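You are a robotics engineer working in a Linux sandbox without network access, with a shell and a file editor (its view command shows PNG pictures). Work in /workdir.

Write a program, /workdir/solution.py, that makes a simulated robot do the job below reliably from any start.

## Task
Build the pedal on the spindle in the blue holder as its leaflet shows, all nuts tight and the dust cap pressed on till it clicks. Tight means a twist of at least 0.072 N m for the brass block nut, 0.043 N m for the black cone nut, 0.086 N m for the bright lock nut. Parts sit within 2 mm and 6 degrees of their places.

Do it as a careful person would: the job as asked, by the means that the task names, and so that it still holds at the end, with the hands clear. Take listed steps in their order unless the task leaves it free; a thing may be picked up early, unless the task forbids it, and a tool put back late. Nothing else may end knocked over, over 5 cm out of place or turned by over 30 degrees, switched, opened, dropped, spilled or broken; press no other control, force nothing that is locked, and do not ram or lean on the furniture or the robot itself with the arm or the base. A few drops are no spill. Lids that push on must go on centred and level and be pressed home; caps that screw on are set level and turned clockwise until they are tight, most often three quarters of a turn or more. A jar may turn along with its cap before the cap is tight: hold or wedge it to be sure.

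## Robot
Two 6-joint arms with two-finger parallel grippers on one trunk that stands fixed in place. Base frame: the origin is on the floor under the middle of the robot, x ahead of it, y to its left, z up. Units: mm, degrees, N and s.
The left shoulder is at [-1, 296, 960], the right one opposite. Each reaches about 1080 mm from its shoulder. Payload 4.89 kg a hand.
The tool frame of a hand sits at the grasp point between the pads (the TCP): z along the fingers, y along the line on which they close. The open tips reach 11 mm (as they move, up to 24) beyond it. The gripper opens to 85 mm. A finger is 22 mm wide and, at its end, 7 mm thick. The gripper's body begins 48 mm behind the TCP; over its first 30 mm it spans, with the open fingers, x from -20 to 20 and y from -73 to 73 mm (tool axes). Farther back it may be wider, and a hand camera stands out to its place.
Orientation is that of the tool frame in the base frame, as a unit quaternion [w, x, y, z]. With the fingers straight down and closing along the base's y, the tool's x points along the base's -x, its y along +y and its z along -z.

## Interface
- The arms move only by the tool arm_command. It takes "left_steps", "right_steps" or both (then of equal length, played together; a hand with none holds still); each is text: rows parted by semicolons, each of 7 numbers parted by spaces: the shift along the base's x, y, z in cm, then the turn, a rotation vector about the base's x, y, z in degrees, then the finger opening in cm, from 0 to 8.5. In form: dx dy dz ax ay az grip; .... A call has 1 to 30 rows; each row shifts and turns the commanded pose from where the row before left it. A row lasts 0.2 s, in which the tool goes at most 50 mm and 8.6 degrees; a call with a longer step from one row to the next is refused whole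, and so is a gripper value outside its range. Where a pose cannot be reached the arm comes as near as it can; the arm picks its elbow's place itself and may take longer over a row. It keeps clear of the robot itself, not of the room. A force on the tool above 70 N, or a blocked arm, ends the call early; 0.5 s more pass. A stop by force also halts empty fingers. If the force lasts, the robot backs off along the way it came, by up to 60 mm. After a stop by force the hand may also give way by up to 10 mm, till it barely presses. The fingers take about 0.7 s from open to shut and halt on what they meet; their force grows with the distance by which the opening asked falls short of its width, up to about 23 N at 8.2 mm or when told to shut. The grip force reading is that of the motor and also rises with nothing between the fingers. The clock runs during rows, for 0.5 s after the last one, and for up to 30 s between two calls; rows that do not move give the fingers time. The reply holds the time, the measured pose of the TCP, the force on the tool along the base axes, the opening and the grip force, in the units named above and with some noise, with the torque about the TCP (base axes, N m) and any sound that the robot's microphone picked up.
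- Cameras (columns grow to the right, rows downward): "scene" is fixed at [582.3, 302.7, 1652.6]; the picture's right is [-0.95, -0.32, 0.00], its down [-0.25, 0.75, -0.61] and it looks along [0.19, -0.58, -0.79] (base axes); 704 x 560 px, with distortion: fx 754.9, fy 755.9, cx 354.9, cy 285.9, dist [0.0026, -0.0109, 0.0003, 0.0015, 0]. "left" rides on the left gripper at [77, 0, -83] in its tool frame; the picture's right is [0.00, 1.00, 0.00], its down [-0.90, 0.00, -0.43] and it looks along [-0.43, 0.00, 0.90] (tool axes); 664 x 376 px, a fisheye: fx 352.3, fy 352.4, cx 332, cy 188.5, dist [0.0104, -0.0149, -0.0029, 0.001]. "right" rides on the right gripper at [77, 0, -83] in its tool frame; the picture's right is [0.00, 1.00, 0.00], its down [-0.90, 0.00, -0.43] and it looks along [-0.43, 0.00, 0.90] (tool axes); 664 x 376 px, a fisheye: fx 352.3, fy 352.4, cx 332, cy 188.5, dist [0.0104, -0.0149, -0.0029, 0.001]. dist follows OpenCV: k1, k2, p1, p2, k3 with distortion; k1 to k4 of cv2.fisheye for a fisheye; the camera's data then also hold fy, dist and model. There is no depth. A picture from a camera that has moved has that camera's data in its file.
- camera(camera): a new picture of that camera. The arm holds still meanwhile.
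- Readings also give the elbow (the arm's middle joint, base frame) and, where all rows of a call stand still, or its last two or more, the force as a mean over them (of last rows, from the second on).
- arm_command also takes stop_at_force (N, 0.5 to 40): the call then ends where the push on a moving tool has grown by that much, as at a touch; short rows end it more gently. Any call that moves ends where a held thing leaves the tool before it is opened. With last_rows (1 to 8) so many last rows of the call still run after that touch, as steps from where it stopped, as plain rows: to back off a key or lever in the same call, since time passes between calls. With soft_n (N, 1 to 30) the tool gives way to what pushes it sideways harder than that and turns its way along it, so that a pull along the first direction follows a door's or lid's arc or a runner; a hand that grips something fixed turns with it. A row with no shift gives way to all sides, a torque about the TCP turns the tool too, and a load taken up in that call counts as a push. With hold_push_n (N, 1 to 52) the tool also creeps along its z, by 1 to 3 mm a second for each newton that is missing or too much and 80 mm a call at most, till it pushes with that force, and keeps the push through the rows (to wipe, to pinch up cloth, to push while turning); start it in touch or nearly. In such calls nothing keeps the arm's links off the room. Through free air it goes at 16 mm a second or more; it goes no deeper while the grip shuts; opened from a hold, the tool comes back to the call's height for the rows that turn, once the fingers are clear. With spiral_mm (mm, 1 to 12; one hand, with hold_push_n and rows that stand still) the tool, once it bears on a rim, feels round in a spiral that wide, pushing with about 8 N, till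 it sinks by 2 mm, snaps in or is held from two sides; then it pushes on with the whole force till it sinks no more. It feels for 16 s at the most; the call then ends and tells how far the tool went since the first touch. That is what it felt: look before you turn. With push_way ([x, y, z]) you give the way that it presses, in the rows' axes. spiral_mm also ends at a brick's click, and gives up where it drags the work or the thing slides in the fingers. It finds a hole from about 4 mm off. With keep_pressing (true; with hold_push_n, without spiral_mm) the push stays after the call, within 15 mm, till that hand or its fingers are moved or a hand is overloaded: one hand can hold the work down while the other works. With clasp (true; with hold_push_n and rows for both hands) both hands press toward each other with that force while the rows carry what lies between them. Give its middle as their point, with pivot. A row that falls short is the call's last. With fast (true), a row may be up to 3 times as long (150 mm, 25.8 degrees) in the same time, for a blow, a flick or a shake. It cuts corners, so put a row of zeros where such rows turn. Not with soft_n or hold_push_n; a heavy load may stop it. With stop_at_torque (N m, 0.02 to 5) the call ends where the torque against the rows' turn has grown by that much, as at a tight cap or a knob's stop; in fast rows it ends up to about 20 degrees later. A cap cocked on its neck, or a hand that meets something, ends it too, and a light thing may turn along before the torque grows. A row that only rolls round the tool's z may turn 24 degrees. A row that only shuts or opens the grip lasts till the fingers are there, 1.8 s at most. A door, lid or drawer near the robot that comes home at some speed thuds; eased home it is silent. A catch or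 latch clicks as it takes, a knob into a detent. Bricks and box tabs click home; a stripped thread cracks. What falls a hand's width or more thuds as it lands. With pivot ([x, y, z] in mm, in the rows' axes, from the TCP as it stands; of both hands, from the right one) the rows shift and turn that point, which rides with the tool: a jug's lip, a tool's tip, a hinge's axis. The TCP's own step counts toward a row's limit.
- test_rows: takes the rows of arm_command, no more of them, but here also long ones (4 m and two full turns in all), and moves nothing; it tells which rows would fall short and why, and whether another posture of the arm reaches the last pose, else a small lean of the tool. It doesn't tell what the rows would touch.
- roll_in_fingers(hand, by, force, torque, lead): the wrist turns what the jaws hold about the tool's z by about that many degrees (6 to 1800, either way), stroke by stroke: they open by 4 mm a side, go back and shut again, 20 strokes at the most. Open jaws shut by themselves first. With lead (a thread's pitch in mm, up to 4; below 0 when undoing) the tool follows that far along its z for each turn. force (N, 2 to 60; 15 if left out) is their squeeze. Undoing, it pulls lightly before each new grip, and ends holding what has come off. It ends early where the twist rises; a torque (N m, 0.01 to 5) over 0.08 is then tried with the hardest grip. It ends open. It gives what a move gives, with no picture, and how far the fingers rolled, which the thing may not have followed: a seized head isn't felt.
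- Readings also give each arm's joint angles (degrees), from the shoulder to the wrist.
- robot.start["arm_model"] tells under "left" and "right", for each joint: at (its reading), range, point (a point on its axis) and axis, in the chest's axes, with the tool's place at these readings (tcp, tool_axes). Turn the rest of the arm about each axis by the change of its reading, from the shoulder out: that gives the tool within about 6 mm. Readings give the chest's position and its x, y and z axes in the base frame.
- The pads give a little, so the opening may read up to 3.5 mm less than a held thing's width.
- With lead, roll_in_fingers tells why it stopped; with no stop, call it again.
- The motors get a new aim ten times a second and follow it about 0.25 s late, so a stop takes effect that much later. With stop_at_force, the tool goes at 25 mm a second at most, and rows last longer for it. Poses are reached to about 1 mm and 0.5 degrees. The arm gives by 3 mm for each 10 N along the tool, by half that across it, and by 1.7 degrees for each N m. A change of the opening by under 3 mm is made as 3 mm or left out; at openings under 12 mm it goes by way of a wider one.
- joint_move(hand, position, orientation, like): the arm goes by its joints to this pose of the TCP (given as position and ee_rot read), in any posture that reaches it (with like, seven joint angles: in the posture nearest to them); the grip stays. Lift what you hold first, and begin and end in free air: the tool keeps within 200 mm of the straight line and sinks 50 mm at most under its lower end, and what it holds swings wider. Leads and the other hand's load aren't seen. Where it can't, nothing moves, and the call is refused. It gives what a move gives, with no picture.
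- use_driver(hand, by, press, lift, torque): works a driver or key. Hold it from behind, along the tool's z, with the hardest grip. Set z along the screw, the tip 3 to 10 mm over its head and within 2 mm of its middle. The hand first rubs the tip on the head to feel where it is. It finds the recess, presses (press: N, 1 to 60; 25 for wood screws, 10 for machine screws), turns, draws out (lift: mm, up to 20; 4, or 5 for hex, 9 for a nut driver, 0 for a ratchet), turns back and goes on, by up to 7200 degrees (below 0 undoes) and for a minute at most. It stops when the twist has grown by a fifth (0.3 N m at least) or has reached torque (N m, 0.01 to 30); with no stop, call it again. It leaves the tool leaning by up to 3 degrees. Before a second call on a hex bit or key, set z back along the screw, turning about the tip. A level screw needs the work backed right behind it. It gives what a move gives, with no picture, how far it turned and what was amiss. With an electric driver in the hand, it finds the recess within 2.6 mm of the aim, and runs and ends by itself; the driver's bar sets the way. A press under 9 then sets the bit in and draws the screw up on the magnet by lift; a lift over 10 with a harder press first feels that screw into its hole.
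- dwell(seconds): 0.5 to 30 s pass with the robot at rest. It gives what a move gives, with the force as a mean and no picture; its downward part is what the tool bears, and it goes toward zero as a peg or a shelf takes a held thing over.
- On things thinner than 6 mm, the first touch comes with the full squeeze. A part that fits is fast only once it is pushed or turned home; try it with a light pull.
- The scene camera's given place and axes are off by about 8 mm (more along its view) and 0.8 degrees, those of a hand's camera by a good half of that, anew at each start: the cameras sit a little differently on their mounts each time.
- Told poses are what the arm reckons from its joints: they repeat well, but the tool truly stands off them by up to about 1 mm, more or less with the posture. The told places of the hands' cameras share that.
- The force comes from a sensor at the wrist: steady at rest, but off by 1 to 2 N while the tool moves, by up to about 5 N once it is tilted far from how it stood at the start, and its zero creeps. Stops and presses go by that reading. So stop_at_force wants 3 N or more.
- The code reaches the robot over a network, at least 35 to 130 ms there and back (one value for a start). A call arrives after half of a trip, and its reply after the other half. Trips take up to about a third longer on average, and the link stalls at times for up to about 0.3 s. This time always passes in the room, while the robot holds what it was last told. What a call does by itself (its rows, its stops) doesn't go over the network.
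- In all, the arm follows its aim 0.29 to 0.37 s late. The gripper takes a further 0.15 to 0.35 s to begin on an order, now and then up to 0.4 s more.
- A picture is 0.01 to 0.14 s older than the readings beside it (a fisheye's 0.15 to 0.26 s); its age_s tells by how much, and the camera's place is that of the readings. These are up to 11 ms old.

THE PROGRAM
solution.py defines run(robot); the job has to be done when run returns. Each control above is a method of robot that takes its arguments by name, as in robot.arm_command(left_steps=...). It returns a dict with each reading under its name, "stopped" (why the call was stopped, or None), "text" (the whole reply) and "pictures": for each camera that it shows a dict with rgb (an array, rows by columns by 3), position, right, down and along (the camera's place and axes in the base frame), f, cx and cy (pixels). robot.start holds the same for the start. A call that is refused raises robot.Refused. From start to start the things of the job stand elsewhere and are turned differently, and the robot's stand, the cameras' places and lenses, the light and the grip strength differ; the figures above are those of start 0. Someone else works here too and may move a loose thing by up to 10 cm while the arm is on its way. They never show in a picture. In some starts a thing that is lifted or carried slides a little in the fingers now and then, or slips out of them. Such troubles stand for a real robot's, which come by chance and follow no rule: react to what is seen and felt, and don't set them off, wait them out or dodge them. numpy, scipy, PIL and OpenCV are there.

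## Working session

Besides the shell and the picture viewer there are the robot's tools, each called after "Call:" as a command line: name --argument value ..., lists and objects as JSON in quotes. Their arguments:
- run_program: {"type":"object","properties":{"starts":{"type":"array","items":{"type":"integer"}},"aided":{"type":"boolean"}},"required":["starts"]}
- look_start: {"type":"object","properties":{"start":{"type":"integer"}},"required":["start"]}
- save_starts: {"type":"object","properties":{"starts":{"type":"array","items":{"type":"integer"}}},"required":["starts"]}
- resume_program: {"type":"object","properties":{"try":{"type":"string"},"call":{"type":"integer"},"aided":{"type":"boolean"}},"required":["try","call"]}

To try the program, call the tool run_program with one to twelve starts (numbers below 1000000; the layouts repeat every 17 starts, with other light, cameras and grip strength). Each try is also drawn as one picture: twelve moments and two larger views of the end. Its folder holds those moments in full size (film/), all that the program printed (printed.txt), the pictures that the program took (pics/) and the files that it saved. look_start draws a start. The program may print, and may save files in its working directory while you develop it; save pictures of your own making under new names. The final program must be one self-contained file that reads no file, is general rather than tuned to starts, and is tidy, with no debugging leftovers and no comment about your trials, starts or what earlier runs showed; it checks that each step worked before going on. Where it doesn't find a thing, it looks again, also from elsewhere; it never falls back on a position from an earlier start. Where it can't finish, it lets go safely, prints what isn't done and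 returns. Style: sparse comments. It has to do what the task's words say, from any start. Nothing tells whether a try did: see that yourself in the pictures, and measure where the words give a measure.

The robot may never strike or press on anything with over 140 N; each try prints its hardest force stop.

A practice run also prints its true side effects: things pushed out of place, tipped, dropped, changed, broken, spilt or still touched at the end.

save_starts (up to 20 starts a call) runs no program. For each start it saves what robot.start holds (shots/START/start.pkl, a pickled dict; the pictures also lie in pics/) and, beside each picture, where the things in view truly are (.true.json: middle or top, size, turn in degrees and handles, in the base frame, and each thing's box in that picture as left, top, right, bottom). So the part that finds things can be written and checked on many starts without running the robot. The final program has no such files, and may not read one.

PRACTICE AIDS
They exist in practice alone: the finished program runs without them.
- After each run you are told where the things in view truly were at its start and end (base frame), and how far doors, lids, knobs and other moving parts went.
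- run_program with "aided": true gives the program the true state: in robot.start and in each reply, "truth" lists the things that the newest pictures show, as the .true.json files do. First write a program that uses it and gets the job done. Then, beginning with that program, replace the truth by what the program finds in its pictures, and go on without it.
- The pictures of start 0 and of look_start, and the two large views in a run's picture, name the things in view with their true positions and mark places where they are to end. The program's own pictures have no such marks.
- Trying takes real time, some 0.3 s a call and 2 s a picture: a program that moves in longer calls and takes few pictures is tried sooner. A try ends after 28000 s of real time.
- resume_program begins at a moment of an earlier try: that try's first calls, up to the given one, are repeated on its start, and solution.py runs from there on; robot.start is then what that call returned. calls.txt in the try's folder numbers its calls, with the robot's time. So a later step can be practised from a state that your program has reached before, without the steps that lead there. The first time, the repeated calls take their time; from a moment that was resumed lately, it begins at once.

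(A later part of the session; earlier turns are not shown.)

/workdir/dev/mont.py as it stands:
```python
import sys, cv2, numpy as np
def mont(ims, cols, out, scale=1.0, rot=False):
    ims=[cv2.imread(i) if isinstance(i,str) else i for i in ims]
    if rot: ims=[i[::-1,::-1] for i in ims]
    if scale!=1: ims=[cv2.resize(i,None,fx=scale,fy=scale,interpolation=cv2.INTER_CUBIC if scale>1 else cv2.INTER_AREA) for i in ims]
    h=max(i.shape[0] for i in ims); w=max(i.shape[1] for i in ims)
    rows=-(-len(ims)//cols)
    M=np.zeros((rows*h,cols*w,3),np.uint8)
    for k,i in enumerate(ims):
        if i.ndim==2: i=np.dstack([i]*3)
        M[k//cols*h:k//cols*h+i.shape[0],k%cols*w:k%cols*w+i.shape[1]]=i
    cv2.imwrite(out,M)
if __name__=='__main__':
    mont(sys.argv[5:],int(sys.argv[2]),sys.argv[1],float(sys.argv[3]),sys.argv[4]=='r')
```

Call:
run_program --starts '[52,54,55,56,57,59,63,64,65,66,67,68]'

```text
start 52: the program ran to its end; ended at 1902 s after 1020 calls; force stops 0; side effects: none; picture: runs/047_start52/film.png
truly, at the start (base frame, mm): dust seal middle [460.0, -609.0, 759.0], turned -95.0 degrees; ball cage middle [466.0, -544.0, 759.0], turned -95.0 degrees; ball cage middle [595.0, -490.0, 759.0], turned -95.0 degrees; pedal cup middle [523.0, -614.0, 762.0], turned -95.0 degrees; pedal cup middle [528.0, -549.0, 758.0], turned -95.0 degrees; pedal cage frame middle [744.0, -386.0, 790.0], turned -127.0 degrees; chrome barrel middle [635.0, -255.0, 792.0], turned -98.0 degrees; tread block middle [835.0, -397.0, 781.0], turned -145.0 degrees; tread block middle [729.0, -364.0, 754.0], turned -37.0 degrees; outer end plate middle [718.0, -169.0, 759.0], turned -98.0 degrees; spindle washer middle [585.0, -619.0, 758.0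], turned -95.0 degrees; brass block nut middle [598.0, -121.0, 761.0], turned -98.0 degrees; brass block nut middle [590.0, -181.0, 761.0], turned -98.0 degrees; black cone nut middle [590.0, -554.0, 761.0], turned -95.0 degrees; bright lock nut middle [651.0, -614.0, 760.0], turned -95.0 degrees; black dust cap middle [678.0, -140.0, 761.0], turned 67.0 degrees
truly, at the end (base frame, mm): dust seal middle [675.0, -365.0, 772.0], turned -84.0 degrees; ball cage middle [676.0, -365.0, 776.0], turned 167.0 degrees; ball cage middle [676.0, -365.0, 863.0], turned -90.0 degrees; pedal cup middle [676.0, -365.0, 779.0], turned -76.0 degrees; pedal cup middle [676.0, -365.0, 860.0], turned -88.0 degrees; pedal cage frame middle [675.0, -365.0, 824.0], turned 89.0 degrees; chrome barrel middle [676.0, -365.0, 820.0], turned -105.0 degrees; tread block middle [675.0, -391.0, 820.0], turned -89.0 degrees; tread block middle [676.0, -339.0, 820.0], turned -91.0 degrees; outer end plate middle [676.0, -365.0, 862.0], turned 89.0 degrees; spindle washer middle [675.0, -365.0, 876.0], turned -128.0 degrees; brass block nut middle [675.0, -391.0, 868.0], turned -128.0 degrees; brass block nut middle [676.0, -339.0, 868.0], turned -47.0 degrees; black cone nut middle [675.0, -365.0, 871.0], turned -90.0 degrees; bright lock nut middle [675.0, -365.0, 880.0], turned -103.0 degrees; black dust cap middle [675.0, -365.0, 877.0], turned 68.0 degrees
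The pedal is built.

start 54: the program ran to its end; ended at 1704 s after 919 calls; force stops 0; side effects: none; picture: runs/047_start54/film.png
truly, at the start (base frame, mm): dust seal middle [664.0, -631.0, 759.0], turned -92.0 degrees; ball cage middle [665.0, -566.0, 759.0], turned -92.0 degrees; ball cage middle [792.0, -504.0, 759.0], turned -92.0 degrees; pedal cup middle [727.0, -632.0, 762.0], turned -92.0 degrees; pedal cup middle [728.0, -567.0, 758.0], turned -92.0 degrees; pedal cage frame middle [858.0, -327.0, 790.0], turned 125.0 degrees; chrome barrel middle [729.0, -250.0, 792.0], turned -90.0 degrees; tread block middle [559.0, -463.0, 781.0], turned 144.0 degrees; tread block middle [854.0, -103.0, 790.0], turned 98.0 degrees; outer end plate middle [798.0, -153.0, 759.0], turned -90.0 degrees; spindle washer middle [789.0, -634.0, 758.0], turned -92.0 degrees; brass block nut middle [673.0, -123.0, 761.0], turned -90.0 degrees; brass block nut middle [673.0, -183.0, 761.0], turned -90.0 degrees; black cone nut middle [790.0, -569.0, 761.0], turned -92.0 degrees; bright lock nut middle [854.0, -626.0, 760.0], turned -92.0 degrees; black dust cap middle [599.0, -368.0, 752.0], turned 92.0 degrees
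truly, at the end (base frame, mm): dust seal middle [725.0, -365.0, 772.0], turned -88.0 degrees; ball cage middle [725.0, -365.0, 776.0], turned -92.0 degrees; ball cage middle [724.0, -365.0, 863.0], turned -91.0 degrees; pedal cup middle [725.0, -365.0, 779.0], turned -92.0 degrees; pedal cup middle [725.0, -365.0, 860.0], turned -96.0 degrees; pedal cage frame middle [725.0, -365.0, 824.0], turned 91.0 degrees; chrome barrel middle [725.0, -365.0, 820.0], turned -93.0 degrees; tread block middle [725.0, -391.0, 820.0], turned 89.0 degrees; tread block middle [725.0, -340.0, 820.0], turned 92.0 degrees; outer end plate middle [725.0, -365.0, 862.0], turned -90.0 degrees; spindle washer middle [725.0, -365.0, 876.0], turned -100.0 degrees; brass block nut middle [725.0, -339.0, 868.0], turned 37.0 degrees; brass block nut middle [726.0, -391.0, 868.0], turned -111.0 degrees; black cone nut middle [725.0, -365.0, 871.0], turned -90.0 degrees; bright lock nut middle [725.0, -365.0, 880.0], turned -98.0 degrees; black dust cap middle [725.0, -365.0, 877.0], turned 92.0 degrees
The pedal is built.

start 55: the program ran to its end; ended at 2125 s after 1421 calls; force stops 0; side effects: none; picture: runs/047_start55/film.png
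truly, at the start (base frame, mm): dust seal middle [691.0, -578.0, 759.0], turned -81.0 degrees; ball cage middle [681.0, -514.0, 759.0], turned -81.0 degrees; ball cage middle [794.0, -429.0, 759.0], turned -81.0 degrees; pedal cup middle [753.0, -568.0, 762.0], turned -81.0 degrees; pedal cup middle [743.0, -503.0, 758.0], turned -81.0 degrees; pedal cage frame middle [747.0, -191.0, 753.0], turned -3.0 degrees; chrome barrel middle [741.0, -207.0, 792.0], turned -92.0 degrees; tread block middle [593.0, -115.0, 781.0], turned -94.0 degrees; tread block middle [872.0, -63.0, 790.0], turned 103.0 degrees; outer end plate middle [814.0, -112.0, 759.0], turned -92.0 degrees; spindle washer middle [815.0, -558.0, 758.0], turned -81.0 degrees; brass block nut middle [690.0, -78.0, 761.0], turned -92.0 degrees; brass block nut middle [688.0, -138.0, 761.0], turned -92.0 degrees; black cone nut middle [804.0, -494.0, 761.0], turned -81.0 degrees; bright lock nut middle [877.0, -537.0, 760.0], turned -81.0 degrees; black dust cap middle [844.0, -332.0, 752.0], turned -53.0 degrees
truly, at the end (base frame, mm): dust seal middle [775.0, -315.0, 772.0], turned -95.0 degrees; ball cage middle [775.0, -314.0, 776.0], turned -45.0 degrees; ball cage middle [794.0, -429.0, 759.0], turned -81.0 degrees; pedal cup middle [775.0, -315.0, 779.0], turned -95.0 degrees; pedal cup middle [743.0, -503.0, 758.0], turned -81.0 degrees; pedal cage frame middle [759.0, -300.0, 823.0], turned -89.0 degrees; chrome barrel middle [774.0, -313.0, 820.0], turned -95.0 degrees; tread block middle [593.0, -115.0, 781.0], turned -94.0 degrees; tread block middle [590.0, -318.0, 781.0], turned 90.0 degrees; outer end plate middle [814.0, -112.0, 759.0], turned -92.0 degrees; spindle washer middle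 [815.0, -558.0, 758.0], turned -81.0 degrees; brass block nut middle [690.0, -78.0, 761.0], turned -92.0 degrees; brass block nut middle [688.0, -138.0, 761.0], turned -92.0 degrees; black cone nut middle [804.0, -494.0, 761.0], turned -81.0 degrees; bright lock nut middle [877.0, -537.0, 760.0], turned -81.0 degrees; black dust cap middle [844.0, -332.0, 752.0], turned -53.0 degrees
Trying again: the tread block is not in its place
Trying again: the tread block did not go down its rod
Trying again: the tread block did not go down its rod
Trying again: the tread block did not go down its rod
Trying again: the tread block did not go down its rod
Trying again: the tread block did not go down its rod
Trying again: the tread block did not go down its rod
Trying again: the tread block did not go down its rod
Trying again: the tread block did not go down its rod
Trying again: the tread block did not go down its rod
Trying again: the tread block did not go down its rod
Trying again: the tread block did not go down its rod
Stopped: the tread block could not be fitted. Not done: tread block, tread block, end plate, brass nut, brass nut, upper cup, ball cage, cone nut, washer, lock nut, dust cap.

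start 56: the program ran to its end; ended at 1936 s after 1073 calls; force stops 1, the hardest at 70 N; side effects: none; picture: runs/047_start56/film.png
truly, at the start (base frame, mm): dust seal middle [621.0, -572.0, 759.0], turned -90.0 degrees; ball cage middle [621.0, -507.0, 759.0], turned -90.0 degrees; ball cage middle [746.0, -443.0, 759.0], turned -90.0 degrees; pedal cup middle [684.0, -572.0, 762.0], turned -90.0 degrees; pedal cup middle [684.0, -507.0, 758.0], turned -90.0 degrees; pedal cage frame middle [849.0, -161.0, 770.0], turned -85.0 degrees; chrome barrel middle [623.0, -195.0, 792.0], turned -91.0 degrees; tread block middle [600.0, -244.0, 751.0], turned -9.0 degrees; tread block middle [844.0, -254.0, 781.0], turned 152.0 degrees; outer end plate middle [696.0, -100.0, 759.0], turned -91.0 degrees; spindle washer middle [746.0, -573.0, 758.0], turned -90.0 degrees; brass block nut middle [571.0, -67.0, 761.0], turned -91.0 degrees; brass block nut middle [570.0, -127.0, 761.0], turned -91.0 degrees; black cone nut middle [746.0, -508.0, 761.0], turned -90.0 degrees; bright lock nut middle [811.0, -563.0, 760.0], turned -90.0 degrees; black dust cap middle [573.0, -362.0, 752.0], turned -161.0 degrees
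truly, at the end (base frame, mm): dust seal middle [675.0, -315.0, 772.0], turned -98.0 degrees; ball cage middle [675.0, -314.0, 776.0], turned -92.0 degrees; pedal cup middle [675.0, -315.0, 779.0], turned -74.0 degrees; pedal cup middle [676.0, -315.0, 860.0], turned -85.0 degrees; pedal cage frame middle [675.0, -315.0, 824.0], turned -90.0 degrees; chrome barrel middle [675.0, -314.0, 820.0], turned -90.0 degrees; tread block middle [676.0, -341.0, 820.0], turned 91.0 degrees; tread block middle [675.0, -289.0, 820.0], turned 91.0 degrees; outer end plate middle [676.0, -315.0, 862.0], turned 90.0 degrees; spindle washer middle [675.0, -315.0, 876.0], turned -121.0 degrees; brass block nut middle [675.0, -341.0, 868.0], turned -135.0 degrees; brass block nut middle [675.0, -289.0, 868.0], turned -50.0 degrees; black cone nut middle [675.0, -315.0, 871.0], turned -90.0 degrees; bright lock nut middle [675.0, -315.0, 880.0], turned -119.0 degrees; black dust cap middle [675.0, -315.0, 877.0], turned -162.0 degrees; block board middle [670.0, -134.0, 754.0], turned -91.0 degrees
The pedal is built.

start 57: the program ran to its end; ended at 1917 s after 1052 calls; force stops 0; side effects: none; picture: runs/047_start57/film.png
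truly, at the start (base frame, mm): dust seal middle [530.0, -642.0, 759.0], turned -90.0 degrees; ball cage middle [530.0, -577.0, 759.0], turned -90.0 degrees; ball cage middle [654.0, -512.0, 759.0], turned -90.0 degrees; pedal cup middle [593.0, -642.0, 762.0], turned -90.0 degrees; pedal cup middle [593.0, -577.0, 758.0], turned -90.0 degrees; pedal cage frame middle [812.0, -455.0, 790.0], turned 166.0 degrees; chrome barrel middle [715.0, -290.0, 792.0], turned -92.0 degrees; tread block middle [786.0, -399.0, 781.0], turned -37.0 degrees; tread block middle [546.0, -231.0, 781.0], turned -114.0 degrees; outer end plate middle [788.0, -196.0, 759.0], turned -92.0 degrees; spindle washer middle [655.0, -642.0, 758.0], turned -90.0 degrees; brass block nut middle [665.0, -161.0, 761.0], turned -92.0 degrees; brass block nut middle [662.0, -221.0, 761.0], turned -92.0 degrees; black cone nut middle [655.0, -577.0, 761.0], turned -90.0 degrees; bright lock nut middle [720.0, -632.0, 760.0], turned -90.0 degrees; black dust cap middle [851.0, -391.0, 752.0], turned 140.0 degrees
truly, at the end (base frame, mm): dust seal middle [725.0, -415.0, 772.0], turned -67.0 degrees; ball cage middle [725.0, -415.0, 776.0], turned -92.0 degrees; pedal cup middle [725.0, -415.0, 779.0], turned -81.0 degrees; pedal cup middle [725.0, -415.0, 860.0], turned -90.0 degrees; pedal cage frame middle [725.0, -415.0, 824.0], turned 89.0 degrees; chrome barrel middle [725.0, -415.0, 820.0], turned -92.0 degrees; tread block middle [725.0, -389.0, 820.0], turned -90.0 degrees; tread block middle [724.0, -440.0, 820.0], turned 89.0 degrees; outer end plate middle [725.0, -415.0, 862.0], turned -91.0 degrees; brass block nut middle [726.0, -389.0, 868.0], turned 67.0 degrees; brass block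 nut middle [725.0, -441.0, 868.0], turned -112.0 degrees; black cone nut middle [725.0, -415.0, 871.0], turned -91.0 degrees; bright lock nut middle [725.0, -415.0, 880.0], turned -109.0 degrees; black dust cap middle [725.0, -415.0, 877.0], turned 139.0 degrees; bearing board middle [624.0, -577.0, 750.0], turned -90.0 degrees; block board middle [762.0, -230.0, 754.0], turned -92.0 degrees
Trying again: the arm was stopped on its way
The pedal is built.

start 59: the program ran to its end; ended at 1918 s after 1027 calls; force stops 0; side effects: none; picture: runs/047_start59/film.png
truly, at the start (base frame, mm): dust seal middle [634.0, -627.0, 759.0], turned -77.0 degrees; ball cage middle [619.0, -563.0, 759.0], turned -77.0 degrees; ball cage middle [726.0, -472.0, 759.0], turned -77.0 degrees; pedal cup middle [695.0, -613.0, 762.0], turned -77.0 degrees; pedal cup middle [680.0, -549.0, 758.0], turned -77.0 degrees; pedal cage frame middle [679.0, -301.0, 764.0], turned -128.0 degrees; chrome barrel middle [701.0, -246.0, 792.0], turned -90.0 degrees; tread block middle [837.0, -318.0, 781.0], turned -170.0 degrees; tread block middle [936.0, -104.0, 752.0], turned -81.0 degrees; outer end plate middle [772.0, -150.0, 759.0], turned -90.0 degrees; spindle washer middle [755.0, -599.0, 758.0], turned -77.0 degrees; brass block nut middle [647.0, -119.0, 761.0], turned -90.0 degrees; brass block nut middle [646.0, -179.0, 761.0], turned -90.0 degrees; black cone nut middle [741.0, -535.0, 761.0], turned -77.0 degrees; bright lock nut middle [816.0, -575.0, 760.0], turned -77.0 degrees; black dust cap middle [770.0, -274.0, 761.0], turned -164.0 degrees
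truly, at the end (base frame, mm): dust seal middle [725.0, -365.0, 772.0], turned -76.0 degrees; ball cage middle [725.0, -365.0, 776.0], turned -68.0 degrees; ball cage middle [725.0, -365.0, 863.0], turned 3.0 degrees; pedal cup middle [725.0, -365.0, 779.0], turned -76.0 degrees; pedal cup middle [725.0, -365.0, 860.0], turned -76.0 degrees; pedal cage frame middle [726.0, -365.0, 824.0], turned 90.0 degrees; chrome barrel middle [725.0, -365.0, 820.0], turned -92.0 degrees; tread block middle [726.0, -339.0, 820.0], turned -91.0 degrees; tread block middle [726.0, -391.0, 820.0], turned -91.0 degrees; outer end plate middle [725.0, -365.0, 862.0], turned -90.0 degrees; spindle washer middle [725.0, -365.0, 876.0], turned -157.0 degrees; brass block nut middle [725.0, -339.0, 868.0], turned -140.0 degrees; brass block nut middle [725.0, -391.0, 868.0], turned -121.0 degrees; black cone nut middle [725.0, -365.0, 871.0], turned -31.0 degrees; bright lock nut middle [725.0, -365.0, 880.0], turned -110.0 degrees; black dust cap middle [725.0, -365.0, 877.0], turned -164.0 degrees
Trying again: the tread block did not go down its rod
The pedal is built.

start 63: the program ran to its end; ended at 1000 s after 611 calls; force stops 0; side effects: none; picture: runs/047_start63/film.png
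truly, at the start (base frame, mm): dust seal middle [592.0, -637.0, 759.0], turned -82.0 degrees; ball cage middle [583.0, -572.0, 759.0], turned -82.0 degrees; ball cage middle [698.0, -490.0, 759.0], turned -82.0 degrees; pedal cup middle [655.0, -628.0, 762.0], turned -82.0 degrees; pedal cup middle [645.0, -563.0, 758.0], turned -82.0 degrees; pedal cage frame middle [837.0, -344.0, 790.0], turned -62.0 degrees; chrome barrel middle [696.0, -246.0, 792.0], turned -91.0 degrees; tread block middle [564.0, -412.0, 781.0], turned 18.0 degrees; tread block middle [619.0, -289.0, 781.0], turned -169.0 degrees; outer end plate middle [769.0, -151.0, 759.0], turned -91.0 degrees; spindle washer middle [716.0, -619.0, 758.0], turned -82.0 degrees; brass block nut middle [644.0, -118.0, 761.0], turned -91.0 degrees; brass block nut middle [643.0, -178.0, 761.0], turned -91.0 degrees; black cone nut middle [707.0, -555.0, 761.0], turned -82.0 degrees; bright lock nut middle [779.0, -600.0, 760.0], turned -82.0 degrees; black dust cap middle [536.0, -293.0, 752.0], turned 78.0 degrees
truly, at the end (base frame, mm): dust seal middle [725.0, -365.0, 772.0], turned -77.0 degrees; ball cage middle [698.0, -490.0, 759.0], turned -82.0 degrees; pedal cup middle [725.0, -365.0, 779.0], turned -77.0 degrees; pedal cup middle [645.0, -563.0, 758.0], turned -82.0 degrees; pedal cage frame middle [742.0, -365.0, 824.0], turned -90.0 degrees; chrome barrel middle [726.0, -365.0, 820.0], turned -84.0 degrees; tread block middle [742.0, -339.0, 822.0], turned 90.0 degrees; tread block middle [619.0, -289.0, 781.0], turned -169.0 degrees; outer end plate middle [769.0, -151.0, 759.0], turned -91.0 degrees; spindle washer middle [716.0, -619.0, 758.0], turned -82.0 degrees; brass block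 nut middle [644.0, -118.0, 761.0], turned -91.0 degrees; brass block nut middle [643.0, -178.0, 761.0], turned -91.0 degrees; black cone nut middle [707.0, -555.0, 761.0], turned -82.0 degrees; bright lock nut middle [779.0, -600.0, 760.0], turned -82.0 degrees; black dust cap middle [536.0, -293.0, 752.0], turned 78.0 degrees; bearing board middle [677.0, -559.0, 750.0], turned -82.0 degrees
Trying again: the tread block is not in its place
Stopped: the tread block was not found. Not done: tread block, tread block, end plate, brass nut, brass nut, upper cup, ball cage, cone nut, washer, lock nut, dust cap.

start 64: the program did not end by itself; ended at 90 s after 77 calls; force stops 0; side effects: none; picture: runs/047_start64/film.png
truly, at the start (base frame, mm): dust seal middle [517.0, -509.0, 759.0], turned -92.0 degrees; ball cage middle [519.0, -444.0, 759.0], turned -92.0 degrees; ball cage middle [646.0, -382.0, 759.0], turned -92.0 degrees; pedal cup middle [580.0, -510.0, 762.0], turned -92.0 degrees; pedal cup middle [582.0, -446.0, 758.0], turned -92.0 degrees; pedal cage frame middle [837.0, -91.0, 753.0], turned -102.0 degrees; chrome barrel middle [627.0, -153.0, 792.0], turned -85.0 degrees; tread block middle [460.0, -10.0, 781.0], turned -80.0 degrees; tread block middle [488.0, -146.0, 752.0], turned 75.0 degrees; outer end plate middle [688.0, -50.0, 759.0], turned -85.0 degrees; spindle washer middle [642.0, -512.0, 758.0], turned -92.0 degrees; brass block nut middle [561.0, -31.0, 761.0], turned -85.0 degrees; brass block nut middle [567.0, -91.0, 761.0], turned -85.0 degrees; black cone nut middle [644.0, -447.0, 761.0], turned -92.0 degrees; bright lock nut middle [708.0, -504.0, 760.0], turned -92.0 degrees; black dust cap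 middle [760.0, -276.0, 752.0], turned 125.0 degrees
truly, at the end (base frame, mm): dust seal middle [517.0, -509.0, 759.0], turned -92.0 degrees; ball cage middle [519.0, -444.0, 759.0], turned -92.0 degrees; ball cage middle [646.0, -382.0, 759.0], turned -92.0 degrees; pedal cup middle [580.0, -510.0, 762.0], turned -92.0 degrees; pedal cup middle [582.0, -446.0, 758.0], turned -92.0 degrees; pedal cage frame middle [837.0, -91.0, 753.0], turned -102.0 degrees; chrome barrel middle [627.0, -153.0, 792.0], turned -85.0 degrees; tread block middle [460.0, -10.0, 781.0], turned -80.0 degrees; tread block middle [488.0, -146.0, 752.0], turned 75.0 degrees; outer end plate middle [688.0, -50.0, 759.0], turned -85.0 degrees; spindle washer middle [642.0, -512.0, 758.0], turned -92.0 degrees; brass block nut middle [561.0, -31.0, 761.0], turned -85.0 degrees; brass block nut middle [567.0, -91.0, 761.0], turned -85.0 degrees; black cone nut middle [644.0, -447.0, 761.0], turned -92.0 degrees; bright lock nut middle [708.0, -504.0, 760.0], turned -92.0 degrees; black dust cap middle [760.0, -276.0, 752.0], turned 125.0 degrees

start 65: the program did not end by itself; ended at 91 s after 77 calls; force stops 0; side effects: none; picture: runs/047_start65/film.png
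truly, at the start (base frame, mm): dust seal middle [566.0, -582.0, 759.0], turned -102.0 degrees; ball cage middle [580.0, -518.0, 759.0], turned -102.0 degrees; ball cage middle [716.0, -480.0, 759.0], turned -102.0 degrees; pedal cup middle [628.0, -595.0, 762.0], turned -102.0 degrees; pedal cup middle [642.0, -531.0, 758.0], turned -102.0 degrees; pedal cage frame middle [550.0, -380.0, 751.0], turned -109.0 degrees; chrome barrel middle [540.0, -299.0, 792.0], turned -69.0 degrees; tread block middle [774.0, -337.0, 781.0], turned 45.0 degrees; tread block middle [359.0, -217.0, 751.0], turned -88.0 degrees; outer end plate middle [570.0, -183.0, 759.0], turned -69.0 degrees; spindle washer middle [689.0, -607.0, 758.0], turned -102.0 degrees; brass block nut middle [443.0, -200.0, 761.0], turned -69.0 degrees; brass block nut middle [464.0, -256.0, 761.0], turned -69.0 degrees; black cone nut middle [702.0, -544.0, 761.0], turned -102.0 degrees; bright lock nut middle [754.0, -611.0, 760.0], turned -102.0 degrees; black dust cap middle [763.0, -386.0, 752.0], turned 74.0 degrees
truly, at the end (base frame, mm): dust seal middle [566.0, -582.0, 759.0], turned -102.0 degrees; ball cage middle [580.0, -518.0, 759.0], turned -102.0 degrees; ball cage middle [716.0, -480.0, 759.0], turned -102.0 degrees; pedal cup middle [628.0, -595.0, 762.0], turned -102.0 degrees; pedal cup middle [642.0, -531.0, 758.0], turned -102.0 degrees; pedal cage frame middle [550.0, -380.0, 751.0], turned -109.0 degrees; chrome barrel middle [540.0, -299.0, 792.0], turned -69.0 degrees; tread block middle [774.0, -337.0, 781.0], turned 45.0 degrees; tread block middle [359.0, -217.0, 751.0], turned -88.0 degrees; outer end plate middle [570.0, -183.0, 759.0], turned -69.0 degrees; spindle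 washer middle [689.0, -607.0, 758.0], turned -102.0 degrees; brass block nut middle [443.0, -200.0, 761.0], turned -69.0 degrees; brass block nut middle [464.0, -256.0, 761.0], turned -69.0 degrees; black cone nut middle [702.0, -544.0, 761.0], turned -102.0 degrees; bright lock nut middle [754.0, -611.0, 760.0], turned -102.0 degrees; black dust cap middle [763.0, -386.0, 752.0], turned 74.0 degrees

start 66: the program ran to its end; ended at 1975 s after 1070 calls; force stops 0; side effects: none; picture: runs/047_start66/film.png
truly, at the start (base frame, mm): dust seal middle [676.0, -518.0, 759.0], turned -96.0 degrees; ball cage middle [683.0, -453.0, 759.0], turned -96.0 degrees; ball cage middle [814.0, -401.0, 759.0], turned -96.0 degrees; pedal cup middle [739.0, -524.0, 762.0], turned -96.0 degrees; pedal cup middle [745.0, -460.0, 758.0], turned -96.0 degrees; pedal cage frame middle [772.0, -292.0, 790.0], turned -69.0 degrees; chrome barrel middle [793.0, -151.0, 792.0], turned -88.0 degrees; tread block middle [1012.0, -107.0, 779.0], turned -176.0 degrees; tread block middle [663.0, -157.0, 781.0], turned 178.0 degrees; outer end plate middle [860.0, -52.0, 759.0], turned -88.0 degrees; spindle washer middle [800.0, -531.0, 758.0], turned -96.0 degrees; brass block nut middle [734.0, -26.0, 761.0], turned -88.0 degrees; brass block nut middle [736.0, -86.0, 761.0], turned -88.0 degrees; black cone nut middle [807.0, -466.0, 761.0], turned -96.0 degrees; bright lock nut middle [866.0, -527.0, 760.0], turned -96.0 degrees; black dust cap middle [884.0, -203.0, 753.0], turned -4.0 degrees
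truly, at the end (base frame, mm): dust seal middle [825.0, -265.0, 772.0], turned -88.0 degrees; pedal cup middle [825.0, -265.0, 779.0], turned -88.0 degrees; pedal cup middle [826.0, -265.0, 860.0], turned -85.0 degrees; pedal cage frame middle [826.0, -265.0, 824.0], turned -91.0 degrees; chrome barrel middle [825.0, -266.0, 820.0], turned -43.0 degrees; tread block middle [825.0, -291.0, 820.0], turned -91.0 degrees; tread block middle [826.0, -239.0, 820.0], turned 89.0 degrees; outer end plate middle [826.0, -265.0, 862.0], turned 88.0 degrees; brass block nut middle [825.0, -291.0, 868.0], turned 26.0 degrees; brass block nut middle [826.0, -239.0, 868.0], turned -111.0 degrees; black cone nut middle [825.0, -265.0, 871.0], turned -90.0 degrees; black dust cap middle [825.0, -265.0, 877.0], turned 105.0 degrees; bearing board middle [776.0, -463.0, 750.0], turned -96.0 degrees; block board middle [836.0, -88.0, 754.0], turned -88.0 degrees
The pedal is built.

start 67: the program ran to its end; ended at 1958 s after 1115 calls; force stops 0; side effects: none; picture: runs/047_start67/film.png
truly, at the start (base frame, mm): dust seal middle [536.0, -561.0, 759.0], turned -110.0 degrees; ball cage middle [558.0, -500.0, 759.0], turned -110.0 degrees; ball cage middle [698.0, -482.0, 759.0], turned -110.0 degrees; pedal cup middle [595.0, -583.0, 762.0], turned -110.0 degrees; pedal cup middle [617.0, -522.0, 758.0], turned -110.0 degrees; pedal cage frame middle [873.0, -274.0, 751.0], turned 172.0 degrees; chrome barrel middle [695.0, -252.0, 792.0], turned -90.0 degrees; tread block middle [585.0, -267.0, 781.0], turned -8.0 degrees; tread block middle [855.0, -397.0, 781.0], turned -131.0 degrees; outer end plate middle [765.0, -155.0, 759.0], turned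 -90.0 degrees; spindle washer middle [653.0, -604.0, 758.0], turned -110.0 degrees; brass block nut middle [640.0, -125.0, 761.0], turned -90.0 degrees; brass block nut middle [640.0, -185.0, 761.0], turned -90.0 degrees; black cone nut middle [675.0, -543.0, 761.0], turned -110.0 degrees; bright lock nut middle [717.0, -617.0, 760.0], turned -110.0 degrees; black dust cap middle [828.0, -327.0, 752.0], turned 80.0 degrees
truly, at the end (base frame, mm): dust seal middle [725.0, -365.0, 772.0], turned -102.0 degrees; ball cage middle [725.0, -365.0, 776.0], turned -111.0 degrees; pedal cup middle [725.0, -365.0, 779.0], turned -102.0 degrees; pedal cup middle [724.0, -365.0, 860.0], turned -98.0 degrees; pedal cage frame middle [725.0, -364.0, 824.0], turned -89.0 degrees; chrome barrel middle [725.0, -365.0, 820.0], turned -90.0 degrees; tread block middle [724.0, -339.0, 820.0], turned 93.0 degrees; tread block middle [725.0, -390.0, 820.0], turned -90.0 degrees; outer end plate middle [724.0, -365.0, 862.0], turned -89.0 degrees; spindle washer middle [725.0, -365.0, 876.0], turned -70.0 degrees; brass block nut middle [724.0, -338.0, 868.0], turned -99.0 degrees; brass block nut middle [725.0, -390.0, 868.0], turned -98.0 degrees; black cone nut middle [725.0, -365.0, 871.0], turned -91.0 degrees; bright lock nut middle [725.0, -365.0, 880.0], turned -94.0 degrees; black dust cap middle [725.0, -365.0, 878.0], turned 76.0 degrees; bearing board middle [647.0, -533.0, 750.0], turned -110.0 degrees
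The pedal is built.

start 68: the program ran to its end; ended at 2031 s after 1133 calls; force stops 0; side effects: none; picture: runs/047_start68/film.png
truly, at the start (base frame, mm): dust seal middle [774.0, -515.0, 759.0], turned -77.0 degrees; ball cage middle [760.0, -451.0, 759.0], turned -77.0 degrees; ball cage middle [867.0, -360.0, 759.0], turned -77.0 degrees; pedal cup middle [836.0, -500.0, 762.0], turned -77.0 degrees; pedal cup middle [821.0, -437.0, 758.0], turned -77.0 degrees; pedal cage frame middle [932.0, -219.0, 790.0], turned -145.0 degrees; chrome barrel middle [769.0, -149.0, 792.0], turned -94.0 degrees; tread block middle [992.0, -8.0, 781.0], turned -93.0 degrees; tread block middle [989.0, -118.0, 762.0], turned -5.0 degrees; outer end plate middle [846.0, -57.0, 759.0], turned -94.0 degrees; spindle washer middle [896.0, -486.0, 758.0], turned -77.0 degrees; brass block nut middle [724.0, -18.0, 761.0], turned -94.0 degrees; brass block nut middle [719.0, -78.0, 761.0], turned -94.0 degrees; black cone nut middle [881.0, -423.0, 761.0], turned -77.0 degrees; bright lock nut middle [957.0, -462.0, 760.0], turned -77.0 degrees; black dust cap middle [717.0, -261.0, 752.0], turned -77.0 degrees
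truly, at the end (base frame, mm): dust seal middle [825.0, -264.0, 772.0], turned -90.0 degrees; pedal cup middle [825.0, -265.0, 779.0], turned -79.0 degrees; pedal cup middle [825.0, -265.0, 860.0], turned -89.0 degrees; pedal cage frame middle [824.0, -265.0, 824.0], turned 89.0 degrees; chrome barrel middle [825.0, -265.0, 820.0], turned -93.0 degrees; tread block middle [825.0, -239.0, 820.0], turned -93.0 degrees; tread block middle [824.0, -291.0, 820.0], turned -90.0 degrees; outer end plate middle [824.0, -265.0, 862.0], turned 89.0 degrees; brass block nut middle [825.0, -239.0, 868.0], turned -112.0 degrees; black dust cap middle [825.0, -265.0, 877.0], turned -75.0 degrees; block board middle [819.0, -90.0, 754.0], turned -94.0 degrees; bearing board middle [852.0, -430.0, 750.0], turned -77.0 degrees
Trying again: the brass nut did not go down its rod
Trying again: the brass nut did not go down its rod
The pedal is built.
```

```bash
cd /workdir/runs; for s in 64 65; do echo "## $s"; ls 047_start$s; cat 047_start$s/printed.txt | tail -20; tail -4 047_start$s/calls.txt | cut -c1-200; done; sed -n 70,84p 047_start66/calls.txt | cut -c1-160; free -m; df -h /workdir | tail -1
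```

```text
## 64
calls.txt
film
film.png
pics
printed.txt
solution.py
74 84.1 s arm_command
75 85.2 s arm_command
76 88.5 s arm_command
77 89.8 s arm_command
## 65
calls.txt
film
film.png
pics
printed.txt
solution.py
74 84.7 s arm_command
75 86.0 s arm_command
76 89.3 s arm_command
77 90.7 s arm_command
70 74.8 s camera
71 78.5 s arm_command
72 79.5 s arm_command
73 79.5 s camera
74 81.6 s arm_command
75 83.1 s arm_command
76 86.6 s arm_command
77 88.3 s arm_command
78 120.0 s arm_command
79 123.5 s arm_command
80 124.5 s arm_command
81 124.8 s camera
82 128.3 s arm_command
83 129.4 s arm_command
84 129.7 s camera
               total        used        free      shared  buff/cache   available
Mem:            3984         279        3785          13          87        3705
Swap:              0           0           0
/dev/vda        252G  8.1G   74G  10% /
```

View /workdir/runs/047_start63/film.png

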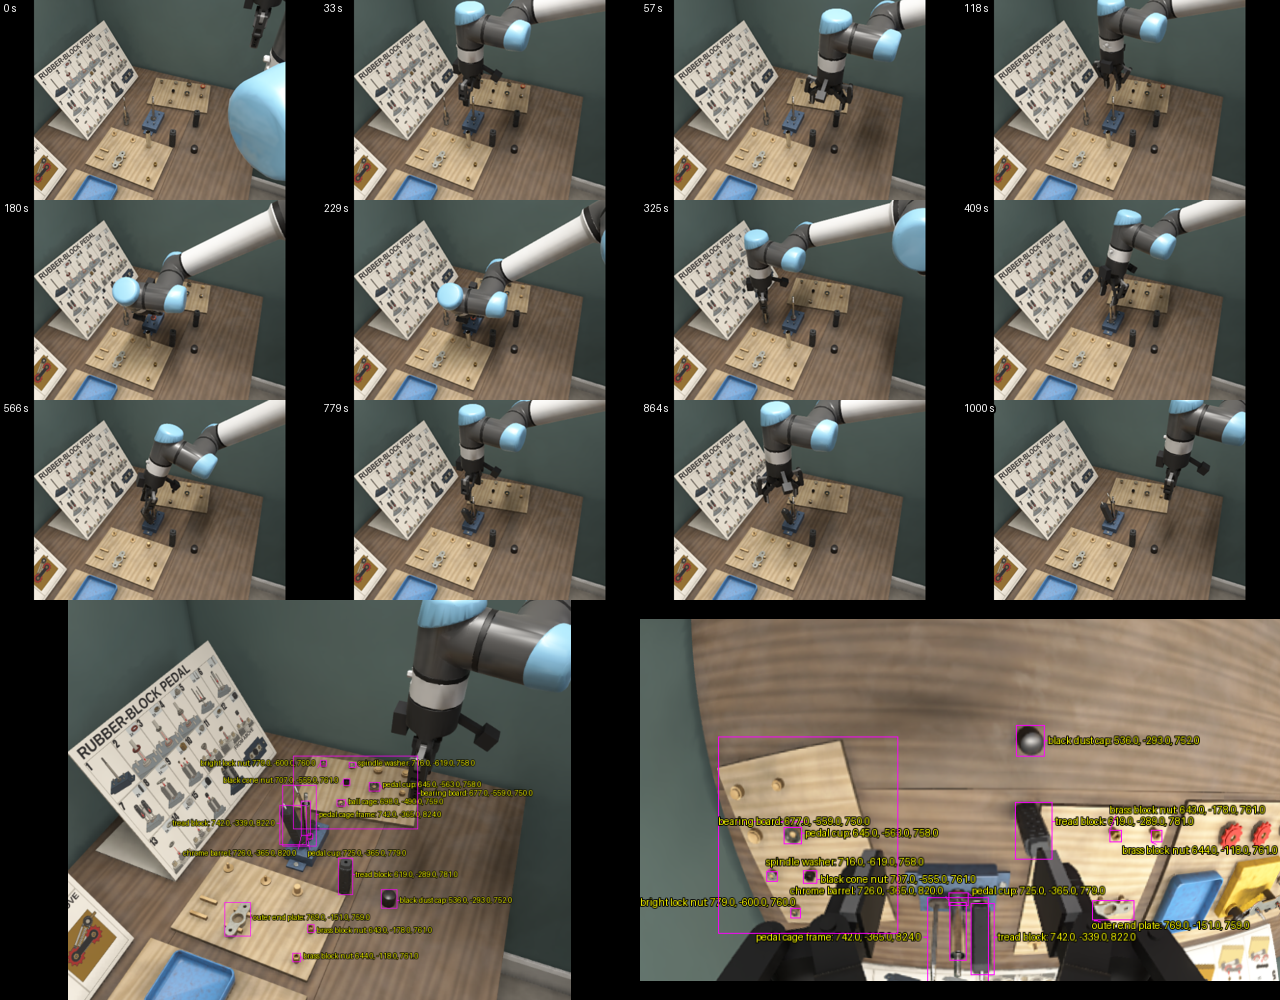

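```bash
cd /workdir/runs/047_start63/pics; python /workdir/dev/mont.py /tmp/m63.png 2 1 n 229_right.png 256_right.png 260_right.png 281_right.png 340_right.png 344_right.png; cd ../../047_start55/pics;  python /workdir/dev/mont.py /tmp/m55.png 2 1 n 239_right.png 267_right.png 270_right.png 291_right.png 317_right.png 320_right.png; sed -n 262,322p ../../047_start63/calls.txt | tr '\n' ';' | sed 's/arm_command//g'
```

```text
262 475.2 s ;263 476.2 s ;264 478.1 s ;265 479.1 s ;266 481.0 s ;267 484.1 s ;268 485.9 s ;269 486.9 s ;270 488.8 s ;271 489.9 s ;272 491.7 s ;273 492.8 s ;274 494.4 s ;275 495.5 s ;276 497.3 s ;277 498.3 s ;278 500.1 s ;279 501.2 s ;280 503.0 s ;281 504.0 s ;282 505.7 s ;283 507.0 s ;284 508.9 s ;285 510.0 s ;286 511.8 s ;287 512.9 s ;288 514.8 s ;289 515.8 s ;290 517.6 s ;291 518.7 s ;292 520.3 s ;293 521.3 s ;294 523.2 s ;295 524.6 s ;296 526.3 s ;297 527.7 s ;298 530.9 s ;299 531.9 s ;300 532.1 s camera;301 535.2 s ;302 536.6 s ;303 536.8 s camera;304 544.2 s ;305 547.1 s ;306 548.1 s ;307 548.3 s camera;308 551.3 s ;309 552.3 s ;310 552.6 s camera;311 554.0 s ;312 555.8 s ;313 557.8 s ;314 558.9 s ;315 559.1 s camera;316 565.7 s ;317 566.8 s ;318 567.0 s camera;319 568.9 s ;320 573.5 s ;321 574.5 s ;322 574.8 s camera;
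```

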